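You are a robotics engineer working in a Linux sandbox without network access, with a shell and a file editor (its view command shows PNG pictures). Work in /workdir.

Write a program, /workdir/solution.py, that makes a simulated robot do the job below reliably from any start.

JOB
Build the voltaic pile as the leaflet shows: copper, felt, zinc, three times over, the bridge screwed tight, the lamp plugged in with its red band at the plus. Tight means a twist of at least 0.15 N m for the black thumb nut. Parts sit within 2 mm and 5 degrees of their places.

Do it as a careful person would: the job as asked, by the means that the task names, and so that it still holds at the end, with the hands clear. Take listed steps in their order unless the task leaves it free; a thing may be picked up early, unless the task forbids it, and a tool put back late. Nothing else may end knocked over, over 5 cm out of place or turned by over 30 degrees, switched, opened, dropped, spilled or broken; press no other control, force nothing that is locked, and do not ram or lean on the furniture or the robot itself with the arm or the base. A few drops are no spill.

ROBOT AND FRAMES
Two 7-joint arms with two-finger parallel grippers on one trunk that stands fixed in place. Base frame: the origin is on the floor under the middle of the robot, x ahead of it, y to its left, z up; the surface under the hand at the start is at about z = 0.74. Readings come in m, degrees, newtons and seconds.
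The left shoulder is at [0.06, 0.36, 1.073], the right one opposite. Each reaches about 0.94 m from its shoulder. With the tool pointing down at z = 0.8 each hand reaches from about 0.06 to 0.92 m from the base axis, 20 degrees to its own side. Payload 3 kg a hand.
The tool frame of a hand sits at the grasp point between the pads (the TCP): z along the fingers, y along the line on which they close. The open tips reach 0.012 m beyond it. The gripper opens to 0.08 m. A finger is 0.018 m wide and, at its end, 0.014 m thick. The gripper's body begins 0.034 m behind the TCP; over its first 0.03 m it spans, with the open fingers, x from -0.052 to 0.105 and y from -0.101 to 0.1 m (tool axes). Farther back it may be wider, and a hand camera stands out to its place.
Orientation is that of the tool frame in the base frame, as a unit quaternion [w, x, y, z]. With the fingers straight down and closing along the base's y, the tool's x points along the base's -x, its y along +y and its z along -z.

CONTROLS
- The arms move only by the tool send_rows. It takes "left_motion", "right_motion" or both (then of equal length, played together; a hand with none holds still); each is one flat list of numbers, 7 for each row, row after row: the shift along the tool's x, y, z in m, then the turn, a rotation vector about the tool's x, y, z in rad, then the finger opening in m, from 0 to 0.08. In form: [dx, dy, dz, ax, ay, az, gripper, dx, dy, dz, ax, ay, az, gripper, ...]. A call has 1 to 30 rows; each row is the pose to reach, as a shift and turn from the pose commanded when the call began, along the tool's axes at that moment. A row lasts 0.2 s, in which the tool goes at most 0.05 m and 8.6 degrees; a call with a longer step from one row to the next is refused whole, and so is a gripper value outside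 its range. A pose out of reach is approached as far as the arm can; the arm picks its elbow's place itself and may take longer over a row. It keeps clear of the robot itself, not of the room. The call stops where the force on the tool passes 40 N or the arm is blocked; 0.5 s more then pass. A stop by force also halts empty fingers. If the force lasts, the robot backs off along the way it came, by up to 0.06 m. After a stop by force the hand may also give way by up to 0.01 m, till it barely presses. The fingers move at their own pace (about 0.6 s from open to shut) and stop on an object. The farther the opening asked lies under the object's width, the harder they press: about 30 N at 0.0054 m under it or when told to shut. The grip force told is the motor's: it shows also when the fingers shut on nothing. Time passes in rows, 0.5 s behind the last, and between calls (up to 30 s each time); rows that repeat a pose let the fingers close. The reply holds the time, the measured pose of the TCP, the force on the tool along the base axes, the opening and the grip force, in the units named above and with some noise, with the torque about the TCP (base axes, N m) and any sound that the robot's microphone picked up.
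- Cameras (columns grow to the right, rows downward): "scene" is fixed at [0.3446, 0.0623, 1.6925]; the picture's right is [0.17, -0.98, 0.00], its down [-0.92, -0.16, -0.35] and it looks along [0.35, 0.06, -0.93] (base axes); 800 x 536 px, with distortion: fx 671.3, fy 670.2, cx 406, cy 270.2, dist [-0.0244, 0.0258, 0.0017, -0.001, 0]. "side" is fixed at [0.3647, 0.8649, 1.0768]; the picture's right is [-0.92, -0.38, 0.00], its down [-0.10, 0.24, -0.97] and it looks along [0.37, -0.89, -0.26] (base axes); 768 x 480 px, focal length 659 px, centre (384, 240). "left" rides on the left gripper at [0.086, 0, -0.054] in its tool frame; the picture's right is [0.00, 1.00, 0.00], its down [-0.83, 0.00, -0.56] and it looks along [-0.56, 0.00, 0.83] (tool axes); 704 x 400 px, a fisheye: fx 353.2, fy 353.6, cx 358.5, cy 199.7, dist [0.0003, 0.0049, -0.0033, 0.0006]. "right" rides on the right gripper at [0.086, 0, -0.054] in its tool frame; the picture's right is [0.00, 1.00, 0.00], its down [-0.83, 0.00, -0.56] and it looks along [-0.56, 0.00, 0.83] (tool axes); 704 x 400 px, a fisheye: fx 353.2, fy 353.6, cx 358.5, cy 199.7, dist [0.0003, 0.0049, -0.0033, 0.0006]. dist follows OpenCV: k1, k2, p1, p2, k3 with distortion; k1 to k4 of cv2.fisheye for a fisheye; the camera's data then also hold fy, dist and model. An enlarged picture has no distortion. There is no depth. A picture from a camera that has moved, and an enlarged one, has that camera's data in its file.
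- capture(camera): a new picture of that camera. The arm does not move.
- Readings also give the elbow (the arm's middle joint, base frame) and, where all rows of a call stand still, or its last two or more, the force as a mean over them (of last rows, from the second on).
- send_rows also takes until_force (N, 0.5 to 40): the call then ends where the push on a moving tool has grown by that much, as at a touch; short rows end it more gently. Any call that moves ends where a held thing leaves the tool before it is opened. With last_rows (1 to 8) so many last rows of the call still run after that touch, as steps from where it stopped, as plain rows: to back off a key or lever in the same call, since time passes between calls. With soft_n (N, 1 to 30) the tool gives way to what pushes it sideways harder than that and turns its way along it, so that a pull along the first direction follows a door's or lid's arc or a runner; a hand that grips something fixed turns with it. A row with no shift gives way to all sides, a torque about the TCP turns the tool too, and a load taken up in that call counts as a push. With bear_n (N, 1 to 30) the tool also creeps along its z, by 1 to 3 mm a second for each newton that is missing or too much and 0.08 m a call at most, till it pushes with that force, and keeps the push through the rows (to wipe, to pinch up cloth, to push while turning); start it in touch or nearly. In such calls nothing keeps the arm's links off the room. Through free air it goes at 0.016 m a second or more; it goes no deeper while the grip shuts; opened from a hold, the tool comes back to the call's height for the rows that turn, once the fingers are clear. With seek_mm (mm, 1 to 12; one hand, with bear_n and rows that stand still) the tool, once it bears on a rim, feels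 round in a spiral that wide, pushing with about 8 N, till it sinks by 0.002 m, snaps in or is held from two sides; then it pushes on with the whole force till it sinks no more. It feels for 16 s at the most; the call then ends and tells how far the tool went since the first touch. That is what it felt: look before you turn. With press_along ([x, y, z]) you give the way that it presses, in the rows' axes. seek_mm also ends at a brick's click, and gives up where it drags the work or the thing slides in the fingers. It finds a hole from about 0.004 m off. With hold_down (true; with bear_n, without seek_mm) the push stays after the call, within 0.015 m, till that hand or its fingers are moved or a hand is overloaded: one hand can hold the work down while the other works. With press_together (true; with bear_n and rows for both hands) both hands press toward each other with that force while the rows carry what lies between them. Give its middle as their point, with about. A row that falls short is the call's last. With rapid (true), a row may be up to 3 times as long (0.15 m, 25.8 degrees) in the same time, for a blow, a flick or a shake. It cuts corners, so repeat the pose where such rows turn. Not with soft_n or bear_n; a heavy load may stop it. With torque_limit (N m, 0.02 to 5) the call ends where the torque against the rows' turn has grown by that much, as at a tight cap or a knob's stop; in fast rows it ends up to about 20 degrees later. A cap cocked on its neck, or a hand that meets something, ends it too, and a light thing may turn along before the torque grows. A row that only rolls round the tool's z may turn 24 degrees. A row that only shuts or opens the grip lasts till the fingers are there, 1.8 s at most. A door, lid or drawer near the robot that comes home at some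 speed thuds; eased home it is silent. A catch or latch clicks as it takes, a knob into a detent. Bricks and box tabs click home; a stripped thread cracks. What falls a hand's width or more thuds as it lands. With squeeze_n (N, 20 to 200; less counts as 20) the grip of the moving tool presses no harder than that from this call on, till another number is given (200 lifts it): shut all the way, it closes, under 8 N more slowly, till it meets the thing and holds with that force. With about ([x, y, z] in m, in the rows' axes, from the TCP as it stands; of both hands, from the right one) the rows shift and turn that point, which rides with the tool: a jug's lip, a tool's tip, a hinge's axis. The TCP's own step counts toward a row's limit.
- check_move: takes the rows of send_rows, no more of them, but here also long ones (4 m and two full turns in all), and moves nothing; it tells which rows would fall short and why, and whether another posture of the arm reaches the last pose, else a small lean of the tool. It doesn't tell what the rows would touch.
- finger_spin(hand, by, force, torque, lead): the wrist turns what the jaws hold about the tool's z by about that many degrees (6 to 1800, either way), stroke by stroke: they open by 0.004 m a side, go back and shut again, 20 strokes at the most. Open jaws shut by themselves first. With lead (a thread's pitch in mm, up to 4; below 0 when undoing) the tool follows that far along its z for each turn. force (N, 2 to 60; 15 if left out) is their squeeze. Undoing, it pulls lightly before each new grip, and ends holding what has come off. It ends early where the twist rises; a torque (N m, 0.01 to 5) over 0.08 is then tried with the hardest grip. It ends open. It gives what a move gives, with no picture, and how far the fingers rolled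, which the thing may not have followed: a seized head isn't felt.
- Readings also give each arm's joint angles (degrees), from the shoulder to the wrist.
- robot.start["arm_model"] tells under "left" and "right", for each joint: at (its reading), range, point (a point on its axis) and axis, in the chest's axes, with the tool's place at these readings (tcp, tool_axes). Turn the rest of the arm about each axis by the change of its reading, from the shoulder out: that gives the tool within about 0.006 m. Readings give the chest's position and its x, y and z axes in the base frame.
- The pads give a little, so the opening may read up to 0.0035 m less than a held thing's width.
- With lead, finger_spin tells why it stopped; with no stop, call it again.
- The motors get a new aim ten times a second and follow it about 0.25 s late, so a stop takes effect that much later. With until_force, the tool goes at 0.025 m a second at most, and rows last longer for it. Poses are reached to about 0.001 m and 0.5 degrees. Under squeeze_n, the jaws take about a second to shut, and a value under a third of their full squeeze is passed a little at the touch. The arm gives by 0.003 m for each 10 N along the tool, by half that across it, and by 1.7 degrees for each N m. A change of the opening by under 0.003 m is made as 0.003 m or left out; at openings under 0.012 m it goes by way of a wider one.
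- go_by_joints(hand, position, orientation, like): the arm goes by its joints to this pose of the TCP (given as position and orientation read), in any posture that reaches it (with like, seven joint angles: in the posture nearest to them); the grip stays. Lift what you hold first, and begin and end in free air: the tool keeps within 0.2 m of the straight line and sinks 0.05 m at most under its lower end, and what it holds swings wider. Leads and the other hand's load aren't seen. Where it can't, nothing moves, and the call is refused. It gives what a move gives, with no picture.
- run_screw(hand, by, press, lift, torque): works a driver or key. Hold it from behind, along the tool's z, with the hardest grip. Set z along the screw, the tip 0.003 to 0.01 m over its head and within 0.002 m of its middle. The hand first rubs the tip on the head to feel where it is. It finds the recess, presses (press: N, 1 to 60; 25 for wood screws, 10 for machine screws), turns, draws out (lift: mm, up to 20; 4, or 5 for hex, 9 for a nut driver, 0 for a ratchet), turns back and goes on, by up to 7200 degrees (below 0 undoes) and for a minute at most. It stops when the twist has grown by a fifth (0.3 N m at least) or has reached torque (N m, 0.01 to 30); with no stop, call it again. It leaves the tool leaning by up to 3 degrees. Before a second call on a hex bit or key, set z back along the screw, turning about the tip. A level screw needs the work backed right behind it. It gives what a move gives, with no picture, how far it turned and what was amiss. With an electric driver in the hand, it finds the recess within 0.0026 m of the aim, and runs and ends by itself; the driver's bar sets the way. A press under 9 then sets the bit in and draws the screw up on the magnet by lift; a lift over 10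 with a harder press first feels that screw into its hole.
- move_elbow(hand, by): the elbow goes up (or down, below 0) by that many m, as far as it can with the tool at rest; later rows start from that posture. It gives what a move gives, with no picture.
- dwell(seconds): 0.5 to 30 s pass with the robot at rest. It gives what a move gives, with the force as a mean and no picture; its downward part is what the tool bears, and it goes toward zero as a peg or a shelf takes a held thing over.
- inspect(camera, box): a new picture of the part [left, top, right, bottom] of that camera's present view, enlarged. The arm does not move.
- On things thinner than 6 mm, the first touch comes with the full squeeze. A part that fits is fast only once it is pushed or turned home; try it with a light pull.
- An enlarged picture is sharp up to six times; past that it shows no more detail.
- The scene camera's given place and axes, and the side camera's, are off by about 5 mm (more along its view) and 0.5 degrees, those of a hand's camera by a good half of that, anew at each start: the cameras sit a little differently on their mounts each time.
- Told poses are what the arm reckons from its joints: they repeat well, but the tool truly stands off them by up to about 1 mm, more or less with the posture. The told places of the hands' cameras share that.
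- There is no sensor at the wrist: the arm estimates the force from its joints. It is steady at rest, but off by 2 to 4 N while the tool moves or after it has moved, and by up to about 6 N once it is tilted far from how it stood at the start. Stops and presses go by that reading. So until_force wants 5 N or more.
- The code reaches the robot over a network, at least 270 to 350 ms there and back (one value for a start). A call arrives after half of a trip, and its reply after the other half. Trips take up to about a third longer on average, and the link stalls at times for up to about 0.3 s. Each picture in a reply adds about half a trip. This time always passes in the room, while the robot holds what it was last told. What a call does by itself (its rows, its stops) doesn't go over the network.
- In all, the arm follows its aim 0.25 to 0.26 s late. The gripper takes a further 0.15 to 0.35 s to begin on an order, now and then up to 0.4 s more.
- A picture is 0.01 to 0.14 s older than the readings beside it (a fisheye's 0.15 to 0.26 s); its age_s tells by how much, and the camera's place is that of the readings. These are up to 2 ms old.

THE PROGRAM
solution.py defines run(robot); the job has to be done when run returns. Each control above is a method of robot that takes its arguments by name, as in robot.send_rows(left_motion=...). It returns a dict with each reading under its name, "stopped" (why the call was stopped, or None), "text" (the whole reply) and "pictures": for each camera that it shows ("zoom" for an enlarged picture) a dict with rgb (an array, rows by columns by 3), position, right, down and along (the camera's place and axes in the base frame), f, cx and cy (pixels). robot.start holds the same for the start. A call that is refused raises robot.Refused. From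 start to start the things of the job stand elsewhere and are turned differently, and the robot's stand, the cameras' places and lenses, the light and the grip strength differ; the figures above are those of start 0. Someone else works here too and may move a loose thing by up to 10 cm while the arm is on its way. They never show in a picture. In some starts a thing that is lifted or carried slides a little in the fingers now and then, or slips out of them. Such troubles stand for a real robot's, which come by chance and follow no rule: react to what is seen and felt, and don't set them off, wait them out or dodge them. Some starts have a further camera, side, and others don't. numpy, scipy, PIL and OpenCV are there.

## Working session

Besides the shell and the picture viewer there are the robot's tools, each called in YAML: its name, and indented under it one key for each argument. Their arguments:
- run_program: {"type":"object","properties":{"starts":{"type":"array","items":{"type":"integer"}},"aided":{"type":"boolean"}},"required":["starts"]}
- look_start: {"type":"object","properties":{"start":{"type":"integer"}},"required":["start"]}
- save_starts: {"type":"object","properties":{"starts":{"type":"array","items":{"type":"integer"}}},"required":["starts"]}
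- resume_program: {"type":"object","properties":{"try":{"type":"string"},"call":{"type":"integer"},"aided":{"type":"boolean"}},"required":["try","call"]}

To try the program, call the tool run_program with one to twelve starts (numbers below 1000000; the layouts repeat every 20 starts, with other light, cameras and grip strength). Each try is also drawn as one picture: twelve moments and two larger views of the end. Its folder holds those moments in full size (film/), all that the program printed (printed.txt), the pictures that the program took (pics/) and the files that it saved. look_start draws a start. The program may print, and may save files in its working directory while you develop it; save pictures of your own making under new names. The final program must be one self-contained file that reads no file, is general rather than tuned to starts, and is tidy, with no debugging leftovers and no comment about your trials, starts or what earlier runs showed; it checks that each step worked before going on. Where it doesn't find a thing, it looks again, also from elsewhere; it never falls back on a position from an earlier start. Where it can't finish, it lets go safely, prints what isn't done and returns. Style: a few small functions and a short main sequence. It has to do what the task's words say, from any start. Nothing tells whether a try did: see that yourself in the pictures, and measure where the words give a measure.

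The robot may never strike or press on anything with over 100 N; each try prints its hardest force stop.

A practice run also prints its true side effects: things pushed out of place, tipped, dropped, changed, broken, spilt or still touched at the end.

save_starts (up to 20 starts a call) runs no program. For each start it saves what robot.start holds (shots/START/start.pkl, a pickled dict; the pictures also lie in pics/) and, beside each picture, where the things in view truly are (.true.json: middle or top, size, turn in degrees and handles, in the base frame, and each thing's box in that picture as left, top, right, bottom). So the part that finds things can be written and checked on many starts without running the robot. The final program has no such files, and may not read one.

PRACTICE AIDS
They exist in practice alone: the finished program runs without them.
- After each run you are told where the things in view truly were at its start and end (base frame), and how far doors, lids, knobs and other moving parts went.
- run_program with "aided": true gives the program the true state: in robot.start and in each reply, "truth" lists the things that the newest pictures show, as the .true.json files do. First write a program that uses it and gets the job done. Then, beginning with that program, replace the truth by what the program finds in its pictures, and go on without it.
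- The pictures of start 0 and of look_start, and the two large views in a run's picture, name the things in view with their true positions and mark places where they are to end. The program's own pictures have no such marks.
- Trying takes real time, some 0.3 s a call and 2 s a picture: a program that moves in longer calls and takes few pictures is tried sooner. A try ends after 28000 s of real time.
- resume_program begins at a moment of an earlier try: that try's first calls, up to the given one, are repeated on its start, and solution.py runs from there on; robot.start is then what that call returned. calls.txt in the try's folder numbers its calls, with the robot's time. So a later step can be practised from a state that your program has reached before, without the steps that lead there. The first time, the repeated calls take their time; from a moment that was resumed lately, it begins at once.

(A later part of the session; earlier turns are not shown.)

run_program:
  starts: [8,10,11,13,14,15]

```text
start 8: the program ran to its end; ended at 1219 s after 378 calls; force stops 0; side effects: none; picture: runs/034_start8/film.png
truly, at the start (base frame, m): pile stand middle [0.643, 0.107, 0.78], turned -16.0 degrees; copper disc middle [0.687, 0.404, 0.759], turned -78.0 degrees; felt disc middle [0.546, 0.373, 0.76], turned -78.0 degrees; zinc disc middle [0.563, -0.072, 0.759], turned -90.0 degrees; copper disc middle [0.562, 0.299, 0.759], turned -78.0 degrees; felt disc middle [0.707, -0.072, 0.76], turned -90.0 degrees; zinc disc middle [0.632, 0.314, 0.759], turned -78.0 degrees; copper disc middle [0.635, -0.072, 0.759], turned -90.0 degrees; felt disc middle [0.703, 0.329, 0.76], turned -78.0 degrees; zinc disc middle [0.616, 0.389, 0.759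], turned -78.0 degrees; brass bridge middle [0.685, -0.14, 0.759], turned 0.0 degrees; black thumb nut middle [0.683, -0.19, 0.755], turned -122.0 degrees; black thumb nut middle [0.625, -0.194, 0.755], turned -90.0 degrees; lamp plug middle [0.497, -0.091, 0.75], turned -159.0 degrees; disc board middle [0.624, 0.351, 0.75], turned -78.0 degrees; fittings board middle [0.635, -0.125, 0.753], turned -90.0 degrees
truly, at the end (base frame, m): pile stand middle [0.642, 0.106, 0.78], turned -17.0 degrees; copper disc middle [0.583, 0.125, 0.795], turned -114.0 degrees; felt disc middle [0.584, 0.124, 0.772], turned -81.0 degrees; zinc disc middle [0.584, 0.124, 0.791], turned -67.0 degrees; copper disc middle [0.583, 0.125, 0.781], turned -107.0 degrees; felt disc middle [0.583, 0.125, 0.8], turned -53.0 degrees; zinc disc middle [0.583, 0.125, 0.777], turned -111.0 degrees; copper disc middle [0.584, 0.125, 0.767], turned -71.0 degrees; felt disc middle [0.584, 0.125, 0.786], turned -114.0 degrees; zinc disc middle [0.583, 0.124, 0.805], turned -109.0 degrees; brass bridge middle [0.619, 0.113, 0.809], turned 162.0 degrees; black thumb nut middle [0.654, 0.102, 0.818], turned 38.0 degrees; black thumb nut middle [0.583, 0.124, 0.818], turned 14.0 degrees; lamp plug middle [0.717, 0.083, 0.771], turned -17.0 degrees; disc board middle [0.624, 0.351, 0.75], turned -78.0 degrees; orange t-shirt middle [0.589, 0.697, 0.771], its own corners (two of the hem, then the upper outer ends) [[0.621, 0.708, 0.749], [0.595, 0.715, 0.741], [0.531, 0.783, 0.741], [0.616, 0.597, 0.742]], the middle of its top edge [0.545, 0.68, 0.742], 21% lying open
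Step 2: the felt caught on the way in.
The pile is built.

start 10: the program ran to its end; ended at 585 s after 278 calls; force stops 0; side effects: none; picture: runs/034_start10/film.png
truly, at the start (base frame, m): pile stand middle [0.688, 0.154, 0.78], turned 138.0 degrees; copper disc middle [0.813, 0.442, 0.759], turned -96.0 degrees; felt disc middle [0.67, 0.458, 0.76], turned -96.0 degrees; zinc disc middle [0.663, -0.022, 0.759], turned -90.0 degrees; copper disc middle [0.661, 0.382, 0.759], turned -96.0 degrees; felt disc middle [0.807, -0.022, 0.76], turned -90.0 degrees; zinc disc middle [0.733, 0.375, 0.759], turned -96.0 degrees; copper disc middle [0.735, -0.022, 0.759], turned -90.0 degrees; felt disc middle [0.805, 0.367, 0.76], turned -96.0 degrees; zinc disc middle [0.741, 0.45, 0.759], turned -96.0 degrees; brass bridge middle [0.785, -0.09, 0.759], turned 0.0 degrees; black thumb nut middle [0.772, -0.151, 0.755], turned 29.0 degrees; black thumb nut middle [0.831, -0.139, 0.755], turned 109.0 degrees; lamp plug middle [0.612, -0.097, 0.755], turned 180.0 degrees; disc board middle [0.737, 0.412, 0.75], turned -96.0 degrees; fittings board middle [0.735, -0.075, 0.753], turned -90.0 degrees
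truly, at the end (base frame, m): pile stand middle [0.688, 0.154, 0.78], turned 138.0 degrees; copper disc middle [0.734, 0.113, 0.767], turned -134.0 degrees; felt disc middle [0.734, 0.113, 0.786], turned -129.0 degrees; zinc disc middle [0.873, 0.176, 0.742], turned -111.0 degrees; copper disc middle [0.734, 0.113, 0.795], turned -123.0 degrees; felt disc middle [0.734, 0.112, 0.8], turned -73.0 degrees; zinc disc middle [0.735, 0.113, 0.777], turned -125.0 degrees; copper disc middle [0.734, 0.113, 0.781], turned -92.0 degrees; felt disc middle [0.734, 0.113, 0.772], turned -123.0 degrees; zinc disc middle [0.734, 0.113, 0.791], turned -132.0 degrees; brass bridge middle [0.785, -0.09, 0.759], turned 0.0 degrees; black thumb nut middle [0.772, -0.151, 0.755], turned 29.0 degrees; black thumb nut middle [0.831, -0.139, 0.755], turned 109.0 degrees; lamp plug middle [0.612, -0.097, 0.755], turned 180.0 degrees; disc board middle [0.737, 0.412, 0.75], turned -96.0 degrees
Step 9: the part slipped out of the fingers.
Step 9: no hand can take the zinc where it lies.
Step 9: no hand can take the zinc where it lies.
Step 9: no hand can take the zinc where it lies.
Step 9: no hand can take the zinc where it lies.
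Step 9: no hand can take the zinc where it lies.
Step 9: no hand can take the zinc where it lies.
Step 9: no hand can take the zinc where it lies.
Step 9: no hand can take the zinc where it lies.
Step 9: no hand can take the zinc where it lies.
Giving up: the zinc wouldn't go on.
Not done: zinc, bridge, nut, nut, plug.

start 11: the program ran to its end; ended at 1111 s after 358 calls; force stops 0; side effects: none; picture: runs/034_start11/film.png
truly, at the start (base frame, m): pile stand middle [0.647, -0.002, 0.78], turned -169.0 degrees; copper disc middle [0.711, 0.305, 0.759], turned -91.0 degrees; felt disc middle [0.567, 0.308, 0.76], turned -91.0 degrees; zinc disc middle [0.563, -0.172, 0.759], turned -90.0 degrees; copper disc middle [0.566, 0.232, 0.759], turned -91.0 degrees; felt disc middle [0.707, -0.172, 0.76], turned -90.0 degrees; zinc disc middle [0.638, 0.231, 0.759], turned -91.0 degrees; copper disc middle [0.635, -0.172, 0.759], turned -90.0 degrees; felt disc middle [0.71, 0.229, 0.76], turned -91.0 degrees; zinc disc middle [0.639, 0.307, 0.759], turned -91.0 degrees; brass bridge middle [0.685, -0.24, 0.759], turned 0.0 degrees; black thumb nut middle [0.7, -0.294, 0.755], turned -90.0 degrees; black thumb nut middle [0.625, -0.294, 0.755], turned -90.0 degrees; lamp plug middle [0.488, -0.224, 0.75], turned 20.0 degrees; fittings board middle [0.635, -0.225, 0.753], turned -90.0 degrees; disc board middle [0.638, 0.269, 0.75], turned -91.0 degrees
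truly, at the end (base frame, m): pile stand middle [0.647, -0.002, 0.78], turned -168.0 degrees; copper disc middle [0.708, 0.01, 0.767], turned -134.0 degrees; felt disc middle [0.708, 0.011, 0.772], turned -124.0 degrees; zinc disc middle [0.707, 0.011, 0.777], turned -77.0 degrees; copper disc middle [0.707, 0.011, 0.781], turned -105.0 degrees; felt disc middle [0.708, 0.01, 0.8], turned -59.0 degrees; zinc disc middle [0.707, 0.011, 0.804], turned -116.0 degrees; copper disc middle [0.708, 0.011, 0.795], turned -78.0 degrees; felt disc middle [0.708, 0.011, 0.786], turned -125.0 degrees; zinc disc middle [0.707, 0.011, 0.791], turned -124.0 degrees; brass bridge middle [0.671, 0.004, 0.809], turned 11.0 degrees; black thumb nut middle [0.635, -0.004, 0.818], turned 54.0 degrees; black thumb nut middle [0.708, 0.011, 0.818], turned 5.0 degrees; lamp plug middle [0.57, -0.017, 0.771], turned -168.0 degrees; orange t-shirt middle [0.589, 0.597, 0.771], its own corners (two of the hem, then the upper outer ends) [[0.621, 0.608, 0.749], [0.595, 0.615, 0.741], [0.531, 0.683, 0.741], [0.616, 0.497, 0.742]], the middle of its top edge [0.545, 0.58, 0.742], 21% lying open; fittings board middle [0.635, -0.225, 0.753], turned -90.0 degrees
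Step 13: the plug is no longer where it was.
The pile is built.

start 13: the program ran to its end; ended at 377 s after 182 calls; force stops 0; side effects: none; picture: runs/034_start13/film.png
truly, at the start (base frame, m): pile stand middle [0.594, 0.029, 0.78], turned -156.0 degrees; copper disc middle [0.747, 0.318, 0.759], turned -83.0 degrees; felt disc middle [0.604, 0.299, 0.76], turned -83.0 degrees; zinc disc middle [0.623, -0.17, 0.759], turned -88.0 degrees; copper disc middle [0.614, 0.224, 0.759], turned -83.0 degrees; felt disc middle [0.767, -0.166, 0.76], turned -88.0 degrees; zinc disc middle [0.685, 0.233, 0.759], turned -83.0 degrees; copper disc middle [0.695, -0.168, 0.759], turned -88.0 degrees; felt disc middle [0.757, 0.243, 0.76], turned -83.0 degrees; zinc disc middle [0.675, 0.309, 0.759], turned -83.0 degrees; brass bridge middle [0.747, -0.235, 0.759], turned 2.0 degrees; black thumb nut middle [0.764, -0.288, 0.755], turned -88.0 degrees; black thumb nut middle [0.689, -0.29, 0.755], turned -88.0 degrees; lamp plug middle [0.54, -0.282, 0.75], turned -86.0 degrees; disc board middle [0.68, 0.271, 0.75], turned -83.0 degrees; fittings board middle [0.697, -0.221, 0.753], turned -88.0 degrees
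truly, at the end (base frame, m): pile stand middle [0.594, 0.029, 0.78], turned -156.0 degrees; copper disc middle [0.747, 0.318, 0.759], turned -83.0 degrees; felt disc middle [0.604, 0.299, 0.76], turned -83.0 degrees; zinc disc middle [0.623, -0.17, 0.759], turned -88.0 degrees; copper disc middle [0.614, 0.224, 0.759], turned -83.0 degrees; felt disc middle [0.41, -0.2, 0.743], turned -121.0 degrees; zinc disc middle [0.685, 0.233, 0.759], turned -83.0 degrees; copper disc middle [0.651, 0.054, 0.767], turned -69.0 degrees; felt disc middle [0.757, 0.243, 0.76], turned -83.0 degrees; zinc disc middle [0.675, 0.309, 0.759], turned -83.0 degrees; brass bridge middle [0.747, -0.235, 0.759], turned 2.0 degrees; black thumb nut middle [0.764, -0.288, 0.755], turned -88.0 degrees; black thumb nut middle [0.689, -0.29, 0.755], turned -88.0 degrees; lamp plug middle [0.54, -0.282, 0.75], turned -86.0 degrees; orange t-shirt middle [0.639, 0.597, 0.771], its own corners (two of the hem, then the upper outer ends) [[0.671, 0.608, 0.749], [0.645, 0.615, 0.741], [0.581, 0.683, 0.741], [0.666, 0.497, 0.742]], the middle of its top edge [0.595, 0.58, 0.742], 21% lying open; disc board middle [0.68, 0.271, 0.75], turned -83.0 degrees
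Step 2: the felt caught on the way in.
Step 2: the felt caught on the way in.
Step 2: the felt caught on the way in.
Step 2: the felt caught on the way in.
Step 2: the felt caught on the way in.
Step 2: the felt caught on the way in.
Step 2: the felt caught on the way in.
Step 2: the felt caught on the way in.
Step 2: the felt caught on the way in.
Step 2: the felt caught on the way in.
Giving up: the felt wouldn't go on.
Not done: felt, zinc, copper, felt, zinc, copper, felt, zinc, bridge, nut, nut, plug.

start 14: the program ran to its end; ended at 1131 s after 406 calls; force stops 1, the hardest at 40 N; side effects: none; picture: runs/034_start14/film.png
truly, at the start (base frame, m): pile stand middle [0.606, 0.146, 0.78], turned -179.0 degrees; copper disc middle [0.714, 0.355, 0.759], turned -91.0 degrees; felt disc middle [0.57, 0.357, 0.76], turned -91.0 degrees; zinc disc middle [0.563, -0.122, 0.759], turned -90.0 degrees; copper disc middle [0.569, 0.281, 0.759], turned -91.0 degrees; felt disc middle [0.707, -0.122, 0.76], turned -90.0 degrees; zinc disc middle [0.641, 0.28, 0.759], turned -91.0 degrees; copper disc middle [0.635, -0.122, 0.759], turned -90.0 degrees; felt disc middle [0.713, 0.279, 0.76], turned -91.0 degrees; zinc disc middle [0.642, 0.356, 0.759], turned -91.0 degrees; brass bridge middle [0.685, -0.19, 0.759], turned 0.0 degrees; black thumb nut middle [0.7, -0.244, 0.755], turned -90.0 degrees; black thumb nut middle [0.625, -0.244, 0.755], turned -90.0 degrees; lamp plug middle [0.474, -0.21, 0.75], turned 39.0 degrees; disc board middle [0.642, 0.318, 0.75], turned -91.0 degrees; fittings board middle [0.635, -0.175, 0.753], turned -90.0 degrees
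truly, at the end (base frame, m): pile stand middle [0.606, 0.145, 0.78], turned -179.0 degrees; copper disc middle [0.668, 0.147, 0.781], turned -100.0 degrees; felt disc middle [0.668, 0.146, 0.786], turned -100.0 degrees; zinc disc middle [0.668, 0.147, 0.804], turned -55.0 degrees; copper disc middle [0.668, 0.147, 0.767], turned -94.0 degrees; felt disc middle [0.668, 0.147, 0.8], turned -145.0 degrees; zinc disc middle [0.667, 0.146, 0.791], turned -103.0 degrees; copper disc middle [0.669, 0.146, 0.795], turned -63.0 degrees; felt disc middle [0.667, 0.146, 0.772], turned -103.0 degrees; zinc disc middle [0.668, 0.147, 0.777], turned -103.0 degrees; brass bridge middle [0.631, 0.146, 0.809], turned 2.0 degrees; black thumb nut middle [0.594, 0.145, 0.818], turned 84.0 degrees; black thumb nut middle [0.668, 0.146, 0.818], turned -10.0 degrees; lamp plug middle [0.528, 0.143, 0.771], turned -179.0 degrees; orange t-shirt middle [0.589, 0.647, 0.771], its own corners (two of the hem, then the upper outer ends) [[0.621, 0.658, 0.749], [0.595, 0.665, 0.741], [0.531, 0.733, 0.741], [0.616, 0.547, 0.742]], the middle of its top edge [0.545, 0.63, 0.742], 21% lying open; disc board middle [0.642, 0.318, 0.75], turned -91.0 degrees
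Trying again: the left hand didn't get where it was sent.
Step 8: the felt caught on the way in.
Step 8: the felt caught on the way in.
Step 8: the felt caught on the way in.
The pile is built.

start 15: the program ran to its end; ended at 1065 s after 350 calls; force stops 0; side effects: none; picture: runs/034_start15/film.png
truly, at the start (base frame, m): pile stand middle [0.626, 0.027, 0.78], turned -172.0 degrees; copper disc middle [0.749, 0.298, 0.759], turned -90.0 degrees; felt disc middle [0.605, 0.298, 0.76], turned -90.0 degrees; zinc disc middle [0.621, -0.173, 0.759], turned -87.0 degrees; copper disc middle [0.604, 0.222, 0.759], turned -90.0 degrees; felt disc middle [0.765, -0.167, 0.76], turned -87.0 degrees; zinc disc middle [0.676, 0.222, 0.759], turned -90.0 degrees; copper disc middle [0.693, -0.17, 0.759], turned -87.0 degrees; felt disc middle [0.748, 0.222, 0.76], turned -90.0 degrees; zinc disc middle [0.677, 0.298, 0.759], turned -90.0 degrees; brass bridge middle [0.746, -0.236, 0.759], turned 3.0 degrees; black thumb nut middle [0.783, -0.297, 0.755], turned 83.0 degrees; black thumb nut middle [0.688, -0.293, 0.755], turned -87.0 degrees; lamp plug middle [0.52, -0.151, 0.75], turned 146.0 degrees; disc board middle [0.676, 0.26, 0.75], turned -90.0 degrees; fittings board middle [0.695, -0.223, 0.753], turned -87.0 degrees
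truly, at the end (base frame, m): pile stand middle [0.625, 0.027, 0.78], turned -172.0 degrees; copper disc middle [0.687, 0.035, 0.767], turned -108.0 degrees; felt disc middle [0.686, 0.035, 0.799], turned -112.0 degrees; zinc disc middle [0.686, 0.035, 0.791], turned -62.0 degrees; copper disc middle [0.686, 0.035, 0.795], turned -93.0 degrees; felt disc middle [0.686, 0.035, 0.772], turned -62.0 degrees; zinc disc middle [0.686, 0.035, 0.804], turned -93.0 degrees; copper disc middle [0.686, 0.034, 0.781], turned -67.0 degrees; felt disc middle [0.686, 0.034, 0.786], turned -96.0 degrees; zinc disc middle [0.686, 0.035, 0.777], turned -106.0 degrees; brass bridge middle [0.651, 0.03, 0.809], turned 8.0 degrees; black thumb nut middle [0.613, 0.025, 0.818], turned -100.0 degrees; black thumb nut middle [0.687, 0.035, 0.818], turned -3.0 degrees; lamp plug middle [0.548, 0.016, 0.771], turned -172.0 degrees; orange t-shirt middle [0.639, 0.597, 0.771], its own corners (two of the hem, then the upper outer ends) [[0.671, 0.608, 0.749], [0.645, 0.615, 0.741], [0.581, 0.683, 0.741], [0.666, 0.497, 0.742]], the middle of its top edge [0.595, 0.58, 0.742], 21% lying open; disc board middle [0.676, 0.26, 0.75], turned -90.0 degrees
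The pile is built.
```

```bash
cd /workdir; awk '/==== step 2/{f=1} f' runs/034_start13/log.txt | grep -E "thread|check_|STOP|grip" | cut -c1-135 | head -32; for s in 8 14; do echo; grep -B4 "caught" runs/034_start$s/log.txt | grep "approach\|thread" | cut -c1-135; done; grep -h "thread<slip_on" runs/034*/log.txt | grep " o 3[4-8]" | cut -c1-150 | awk '{print $7,$11,$13,$14,$17,$18}' | tr '\n' ';'
```

```text
[96 192s] R grip<close_on [ 767.4 -164.9  766.1] F [0.4, 0.9, 1.2] o 36.8 24.5     E-297
[97 195s] STOP felt seat [650.3  55.7 820.3] y83.6 t179.8
[100 200s]   fit check_load felt [649.9  54.  857.3] y83.5 t2.3 q0.96 p0.87 d [-0.5 -0.6 -0.7  2.3 -0.2 -0. ]
[100 200s]   fit check_load felt [649.8  52.8 858.1] y83.5 t0.1 q0.74 p0.87 d [-0.1 -1.2  0.8  0.  -0.  -0. ]
[101 200s]   fit check_stand stand [593.6  30.2 760. ] y-156.3 t0.0 q0.92 p0.74 d [ 0.2 -0.1  0.   0.   0.   0. ]
[104 208s] R thread<slip_on [652.2  57.3 829.8] F [0.0, -1.3, 1.6] o 36.8 24.4 {'until_force': 10} stopped in row 5 (right hand): the f
[105 211s] R thread<slip_on [651.3  57.4 854.4] F [1.3, -0.2, -0.9] o 36.8 23.8     E-224
[105 211s] STOP felt seat [652.2  56.7 820.1] y53.7 t179.7
[107 214s]   fit check_load felt [650.3  56.2 857.4] y53.9 t2.2 q0.94 p0.87 d [ 0.   1.3 -0.9  1.8 -1.3 -0. ]
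[107 214s]   fit check_load felt [649.6  55.2 858.2] y53.9 t0.1 q0.74 p0.87 d [-0.6 -0.9  0.7  0.  -0.  -0. ]
[108 214s]   fit check_stand stand [593.2  30.6 759.9] y-156.4 t0.0 q0.97 p0.65 d [-0.5  0.4 -0.1 -0.  -0.  -0. ]
[111 221s] R thread<slip_on [653.1  56.7 829.6] F [0.6, 0.0, 1.2] o 36.8 24.0 {'until_force': 10} stopped in row 5 (right hand): the fo
[112 224s] R thread<slip_on [652.5  57.  854.3] F [0.9, -0.4, 0.3] o 36.8 24.5     E-214
[112 224s] STOP felt seat [650.2  58.1 820.3] y113.6 t179.7
[114 227s]   fit check_load felt [651.   56.4 856. ] y113.6 t2.9 q0.92 p0.86 d [ 0.8  1.2 -2.5  2.8  1.1 -0.1]
[114 227s]   fit check_load felt [651.6  55.3 856.7] y113.7 t0.1 q0.70 p0.87 d [ 0.5 -1.1  0.7  0.   0.  -0. ]
[115 227s]   fit check_stand stand [593.5  30.5 760.1] y-156.4 t0.1 q0.87 p0.77 d [ 0.3 -0.1  0.1  0.   0.  -0. ]
[118 235s] R thread<slip_on [649.3  57.7 832.3] F [0.0, -0.2, 2.5] o 36.5 23.8 {'until_force': 10} stopped in row 4 (right hand): the f
[119 237s] R thread<slip_on [648.8  58.2 856.9] F [1.4, -0.5, 1.1] o 36.5 23.9     E-235
[119 237s] STOP felt seat [653.   56.5 822. ] y23.6 t179.7
[121 242s]   fit check_load felt [651.1  56.8 857.7] y23.3 t2.5 q0.95 p0.85 d [ 0.4  1.3 -1.6  0.9 -2.7 -0.1]
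[121 242s]   fit check_load felt [649.8  56.2 858.6] y23.4 t0.3 q0.66 p0.85 d [-1.3 -0.5  0.9  0.  -0.  -0. ]
[122 242s]   fit check_stand stand [593.5  30.5 759.9] y-156.3 t0.0 q0.99 p0.62 d [ 0.   0.  -0.1 -0.  -0.   0.1]
[125 249s] R thread<slip_on [653.4  55.9 832.1] F [-0.8, -0.1, 1.1] o 36.5 23.9 {'until_force': 10} stopped in row 4 (right hand): the 
[126 252s] R thread<slip_on [653.8  55.7 857. ] F [0.5, 1.1, -0.4] o 36.5 23.2     E-205
[126 252s] STOP felt seat [648.2  58.2 822.8] y143.7 t179.7
[128 256s]   fit check_load felt [650.   57.7 858.7] y143.5 t2.6 q0.95 p0.87 d [-0.7  1.9  0.6  1.5  1.9 -0.1]
[128 256s]   fit check_load felt [650.9  57.  859.5] y143.5 t0.3 q0.68 p0.86 d [ 0.9 -0.7  0.7  0.   0.  -0. ]
[129 256s]   fit check_stand stand [593.6  30.4 760.2] y-156.4 t0.1 q0.81 p0.74 d [ 0.1 -0.1  0.2  0.   0.  -0. ]
[132 264s] R thread<slip_on [647.7  57.3 832.3] F [0.7, 0.0, 1.4] o 36.5 23.6 {'until_force': 10} stopped in row 4 (right hand): the fo
[133 266s] R thread<slip_on [647.5  57.6 856.8] F [0.8, -0.4, -0.2] o 36.5 23.8     E-247
[133 266s] STOP felt seat [653.4  55.1 821.4] y-6.4 t179.6

[107 216s] L approach<slip_on [582.9 124.  844.9] F [-1.7, 0.6, 0.4] o 36.3 28.2 {'until_force': 12}    E286
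[108 218s] L approach<slip_on [584.  124.2 832.7] F [-0.9, -0.1, 0.3] o 36.3 28.6 {'until_force': 12}    E284
[109 220s] L thread<slip_on [584.1 123.3 829.9] F [-1.8, 0.2, 1.0] o 36.3 27.8 {'until_force': 10} stopped in row 5 (left hand): the fo
[110 223s] L thread<slip_on [584.1 123.6 854.6] F [-0.8, -0.1, -2.1] o 36.3 28.9     E288

[238 466s] R approach<slip_on [668.1 147.2 846.5] F [2.5, -1.9, 2.9] o 36.2 30.2 {'until_force': 12}    E-176
[239 468s] R approach<slip_on [668.3 147.3 834.4] F [3.3, -1.8, 2.3] o 36.2 30.1 {'until_force': 12}    E-175
[240 470s] R thread<slip_on [667.9 147.  830.6] F [1.1, -2.2, 1.1] o 36.2 29.8 {'until_force': 10} stopped in row 5 (right hand): the f
[241 473s] R thread<slip_on [668.4 147.7 855.5] F [0.5, 0.3, 0.9] o 36.2 29.8     E-177
[245 479s] R approach<slip_on [667.8 146.7 846.5] F [-1.3, -3.2, 1.9] o 36.2 29.4 {'until_force': 12}    E-166
[246 481s] R approach<slip_on [668.6 147.2 834.6] F [-0.5, -3.5, 0.6] o 36.2 30.2 {'until_force': 12}    E-164
[247 483s] R thread<slip_on [668.4 147.3 830.8] F [-1.1, -2.7, 1.7] o 36.2 29.7 {'until_force': 10} stopped in row 5 (right hand): the 
[248 486s] R thread<slip_on [668.8 147.4 856. ] F [1.0, -3.2, 0.4] o 36.2 30.1     E-167
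[252 492s] R approach<slip_on [668.6 147.  846.7] F [0.9, -2.3, 1.6] o 36.2 30.0 {'until_force': 12}    E-149
[253 494s] R approach<slip_on [668.  148.  834.2] F [0.9, -2.1, 2.2] o 36.2 29.8 {'until_force': 12}    E-148
[254 496s] R thread<slip_on [668.3 147.3 831.1] F [0.6, -1.1, 1.8] o 36.2 29.7 {'until_force': 10} stopped in row 5 (right hand): the f
[255 499s] R thread<slip_on [668.1 147.5 856.2] F [0.5, -2.8, -0.7] o 36.2 30.1     E-151
822.6] 4.0] 36.1 36.0 E268 ;821.9] 5.3] 36.1 30.9 E269 ;820.7] 2.5] 35.7 35.3 E-208 ;821.9] 2.5] 36.3 33.7 stopped in;822. -0.2, o 36.0 10} E240;821.9] 6.0] 36.3 31.8 E-238 ;829.8] 1.6] 36.8 24.4 stopped in;854.4] -0.9] 36.8 23.8  ;829.6] 1.2] 36.8 24.0 stopped in;854.3] 0.3] 36.8 24.5  ;832.3] 2.5] 36.5 23.8 stopped in;856.9] 1.1] 36.5 23.9  ;832.1] 1.1] 36.5 23.9 stopped in;857. 1.1, o 36.5  ;832.3] 1.4] 36.5 23.6 stopped in;856.8] -0.2] 36.5 23.8  ;832.1] 1.4] 36.5 23.3 stopped in;857.2] -1.3] 36.5 23.1  ;832.5] 1.4] 36.5 24.2 stopped in;857.3] -0.9] 36.5 24.0  ;832.2] 1.1] 36.5 23.8 stopped in;856.7] 0.2] 36.5 23.2  ;832.4] 1.3] 36.5 23.8 stopped in;856.9] 0.2] 36.5 23.2  ;832.2] 2.0] 36.5 23.3 stopped in;856.7] -0.3] 36.5 23.5  ;822.5] 6.0] 36.7 27.6 E271 ;822.9] 5.9] 36.5 29.8 E273 ;830.6] 1.1] 36.2 29.8 stopped in;855.5] 0.9] 36.2 29.8  ;830.8] 1.7] 36.2 29.7 stopped in;856. -3.2, o 36.2  ;831.1] 1.8] 36.2 29.7 stopped in;856.2] -0.7] 36.2 30.1  ;821.4] 0.5] 36.0 29.8 E-131 ;819.3] 1.8] 36.4 29.6 E-203 ;822.5] 2.9] 36.0 33.1 E242 ;820.5] -0.9] 36.4 31.5 E233 ;829.9] 1.0] 36.3 27.8 stopped in;854.6] -2.1] 36.3 28.9  ;822.8] 7.6] 36.3 28.1 E272 ;822.3] 5.9] 36.5 25.0 E285 ;818.8] 1.5] 36.5 28.5 E-205 ;
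```

```bash
cd /workdir; awk '/==== step 9/{f=1} f' runs/034_start10/log.txt | cut -c1-175 | head -30;  grep -B3 -A8 "passed its limit" runs/034_start14/log.txt | cut -c1-200; grep -B7 -A12 "no longer" runs/034_start11/log.txt | cut -c1-150
```

```text
[221 466s] ==== step 9 zinc
[222 471s] R travel<park [ 379.8 -379.8 1000.1] F [2.0, 1.7, 1.0] o 51.7 0.1     E-369
[223 475s] L travel<pick_up [664.3 -22.  853. ] F [-0.2, -2.1, 1.2] o 52.7 0.1     E230
[224 477s] L travel<pick_up [664.4 -22.  827.1] F [-0.7, -1.2, 1.4] o 52.7 0.0     E228
[225 477s]   fit pick_up zinc [663.  -22.8 756.5] y-13.2 t0.0 q0.91 p0.98 d [-0.8 -0.7  0.   0.   0.   0. ]
[226 481s] L close_on<pick_up [662.3 -22.8 791.7] F [0.2, -0.3, 1.5] o 52.7 0.0 {'until_force': 15}    E222
[227 484s] L close_on<pick_up [663.2 -22.9 766.6] F [-0.2, -1.4, 1.6] o 52.7 0.1 {'until_force': 8}    E219
[228 486s] L grip<close_on [663.3 -23.1 766.9] F [-0.1, -1.2, 1.8] o 42.3 36.2     E220
[229 489s] L close_on<pick_up [663.  -22.9 786.5] F [-0.5, -0.8, 1.0] o 42.3 35.9     E223
[229 489s] STOP zinc seat [734.3 111.8 819.8] y-72.3 t179.4
[230 491s] L travel<hover [663.3 -23.6 852.5] F [-0.9, -0.6, 0.8] o 42.3 35.8     E232
[231 493s] L travel<hover [734.  111.4 869.2] F [-2.0, -1.3, 0.5] o 32.4 0.1  stopped in row 8 (left hand): the held thing left the tool; the commanded pose is now the measure
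[232 496s] PRINT Step 9: the part slipped out of the fingers.
[233 497s] L is_seated<attempt [734.5 111.3 868.2] F [-1.8, -1.2, 0.5] o 0.0 25.3     E285
[234 497s]   fit is_seated zinc [734.1 112.8 798.7] y137.7 t1.6 q0.67 p0.08 d [-0.1  0.6 -3.8 -1.5 -0.2  0. ]
[235 500s] L travel<watch [742.  102.9 900.9] F [-0.9, -2.2, 1.8] o 79.8 0.1     E274
[236 500s]   fit check_stand stand [688.5 153.3 760. ] y138.1 t0.1 q0.93 p0.57 d [ 0.1 -0.6 -0.  -0.   0.   0.4]
[237 500s]   fit is_seated zinc [734.  112.6 799.2] y138.1 t2.0 q0.65 p0.04 d [-0.6  0.6 -3.4 -2.  -0.3 -0. ]
[238 505s] L travel<watch [746.4 116.7 901.9] F [-0.5, -1.7, 1.0] o 79.8 0.0     E254
[239 505s]   fit check_stand stand [688.5 153.7 760. ] y138.1 t0.1 q0.94 p0.72 d [-0.1  0.4  0.   0.   0.   0. ]
[240 505s]   fit is_seated zinc [734.5 112.3 797.8] y138.1 t0.7 q0.67 p0.04 d [-0.1 -0.  -4.8  0.  -0.6  0. ]
[241 509s] L travel<watch [ 726.3  114.3 1070.1] F [-0.6, -0.7, 1.0] o 79.8 0.1     E270
[243 509s]   fit scan zinc [872.6 174.4 740. ] y-11.2 t0.0 q0.69 p0.99 d [ 0.1  0.1 -0.  -0.   0.   0. ]
[243 509s] PRINT Step 9: no hand can take the zinc where it lies.
[244 520s] L travel<watch [824.5 186.4 934.6] F [0.1, -1.0, 0.3] o 79.8 0.0     E291
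[246 520s]   fit scan zinc [872.7 175.2 740. ] y1.8 t0.0 q0.83 p0.99 d [ 0. -0.  0. -0. -0.  0.]
[247 520s]   fit scan plug [909.9 260.4 758.5] y-4.2 t90.0 q0.00 p0.80 d [0. 0. 0. 0. 0. 0.]
[247 520s] PRINT Step 9: no hand can take the zinc where it lies.
[248 528s] L travel<watch [825.6 186.7 934.8] F [0.1, -0.8, 0.5] o 79.8 0.1     E291
[250 528s]   fit scan zinc [872.9 175.1 740. ] y0.4 t0.0 q0.82 p0.99 d [ 0.1 -0.1 -0.   0.   0.   0.4]
[317 622s]   fit check_stand stand [607.  146.4 760.1] y-178.9 t0.1 q0.70 p0.64 d [ 0.1 -0.   0.1  0.   0.   0. ]
[318 626s] R approach<screw_on [667.4 148.9 849.6] F [-0.1, -3.1, 3.0] o 24.5 30.2 {'until_force': 12}    E-174
[319 628s] R approach<screw_on [667.5 148.5 836.7] F [0.5, -1.5, 3.8] o 24.5 30.3 {'until_force': 12}    E-173
[320 629s] R screw_on<advance [668.  148.8 834.5] F [-0.2, -2.5, 3.2] o 24.5 29.7 {'until_force': 6} stopped in row 3 (right hand): the force on the tool passed its limit at 40 N (the readings are fro
[321 671s] R spin<tighten [668.5 146.5 830.2] F [0.0, -2.3, -0.9] o 38.7 0.1 {'by': 720, 'force': 15, 'torque': 0.25, 'lead': 1.25}   720.0 E-145
[322 675s] R tighten<screw_on [667.5 148.1 832. ] F [0.2, -2.2, 3.1] o 38.7 0.0 {'until_force': 10}    E-166
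[323 678s] R tighten<screw_on [667.5 149.3 831.7] F [-0.5, -2.0, 1.8] o 38.7 0.1 {'until_force': 10}    E-172
[324 720s] R spin<tighten [668.6 147.1 829.2] F [0.9, -1.0, 1.1] o 38.7 0.1 {'by': 720, 'force': 15, 'torque': 0.25, 'lead': 1.25}   720.0 E-146
[325 725s] R tighten<screw_on [667.5 148.1 829.6] F [1.2, -2.9, 2.3] o 38.7 0.2 {'until_force': 10}    E-167
[326 727s] R tighten<screw_on [667.3 148.3 829.6] F [1.3, -4.0, 0.3] o 38.7 0.0 {'until_force': 10}    E-174
[327 771s] R spin<tighten [668.5 147.  827.5] F [-0.8, -2.4, 2.6] o 38.7 0.1 {'by': 720, 'force': 15, 'torque': 0.25, 'lead': 1.25}   720.0 E-146
[328 775s] R tighten<screw_on [667.6 147.9 826.5] F [0.5, -2.7, 1.4] o 38.7 0.0 {'until_force': 10}    E-167
[308 1001s] R is_seated<attempt [635.3  -3.2 875.8] F [-0.7, -1.2, 1.6] o 38.4 0.0     E-264
[309 1001s]   fit is_seated nut [635.7  -4.2 811.5] y-168.4 t0.2 q0.90 p0.83 d [-0.3 -0.3  0.9 -0.1 -0.1  0. ]
[309 1001s] ==== step 13 plug
[310 1004s] R travel<pick_up [ 564.6 -111.6  865.8] F [0.3, 2.0, 1.8] o 43.5 0.1     E-276
[311 1006s] R travel<pick_up [ 493.9 -221.6  855.1] F [-1.7, 0.4, -0.7] o 43.5 0.1     E-304
[312 1008s] R travel<pick_up [ 494.  -221.9  817.8] F [-2.6, -1.4, 0.7] o 43.5 0.0     E-300
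[313 1008s]   fit pick_up plug [ 478.6 -227.9  750.4] y-159.6 t90.0 q0.00 p0.00 d [0. 0. 0. 0. 0. 0.]
[313 1008s] PRINT Step 13: the plug is no longer where it was.
[314 1010s] R travel<watch [ 494.6 -221.9  854.8] F [-3.4, -1.0, -0.6] o 43.5 0.1     E-305
[315 1012s] R travel<watch [ 511.1 -216.9  949.6] F [-1.9, -1.4, -0.1] o 79.5 0.0     E-327
[317 1012s]   fit scan plug [ 446.  -156.6  750.4] y-159.6 t90.0 q0.79 p0.94 d [-0.   0.3 -0.   0.   0.  -0.6]
[318 1021s] R travel<pick_up [ 462.  -151.2  855.5] F [-2.6, -2.4, -0.3] o 43.5 0.1     E-285
[319 1023s] R travel<pick_up [ 462.2 -150.5  817. ] F [-2.7, -0.3, 0.3] o 43.5 0.0     E-279
[320 1023s]   fit pick_up plug [ 445.9 -156.6  750.4] y-159.7 t90.0 q0.81 p0.98 d [-0.2  0.  -0.  -0.  -0.  -0. ]
[321 1030s] R close_on<pick_up [ 461.9 -150.9  782.4] F [-2.4, -0.5, 1.5] o 43.5 0.0 {'until_force': 15}    E-274
[322 1032s] R close_on<pick_up [ 461.3 -150.5  757.6] F [-1.3, 0.3, 2.5] o 43.5 0.1 {'until_force': 8}    E-269
[323 1035s] R grip<close_on [ 461.3 -150.4  757.5] F [-1.3, 0.2, 2.6] o 35.4 37.8     E-269
[324 1037s] R close_on<pick_up [ 461.4 -150.5  777.6] F [-2.8, -1.1, 0.3] o 35.4 38.3     E-273
[324 1037s] STOP plug holder [ 568.  -251.6  784.6] y89.7 t129.9
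[325 1040s] R travel<hover [ 461.7 -151.1  882.2] F [-1.9, -1.8, -0.1] o 35.4 37.9     E-289
```

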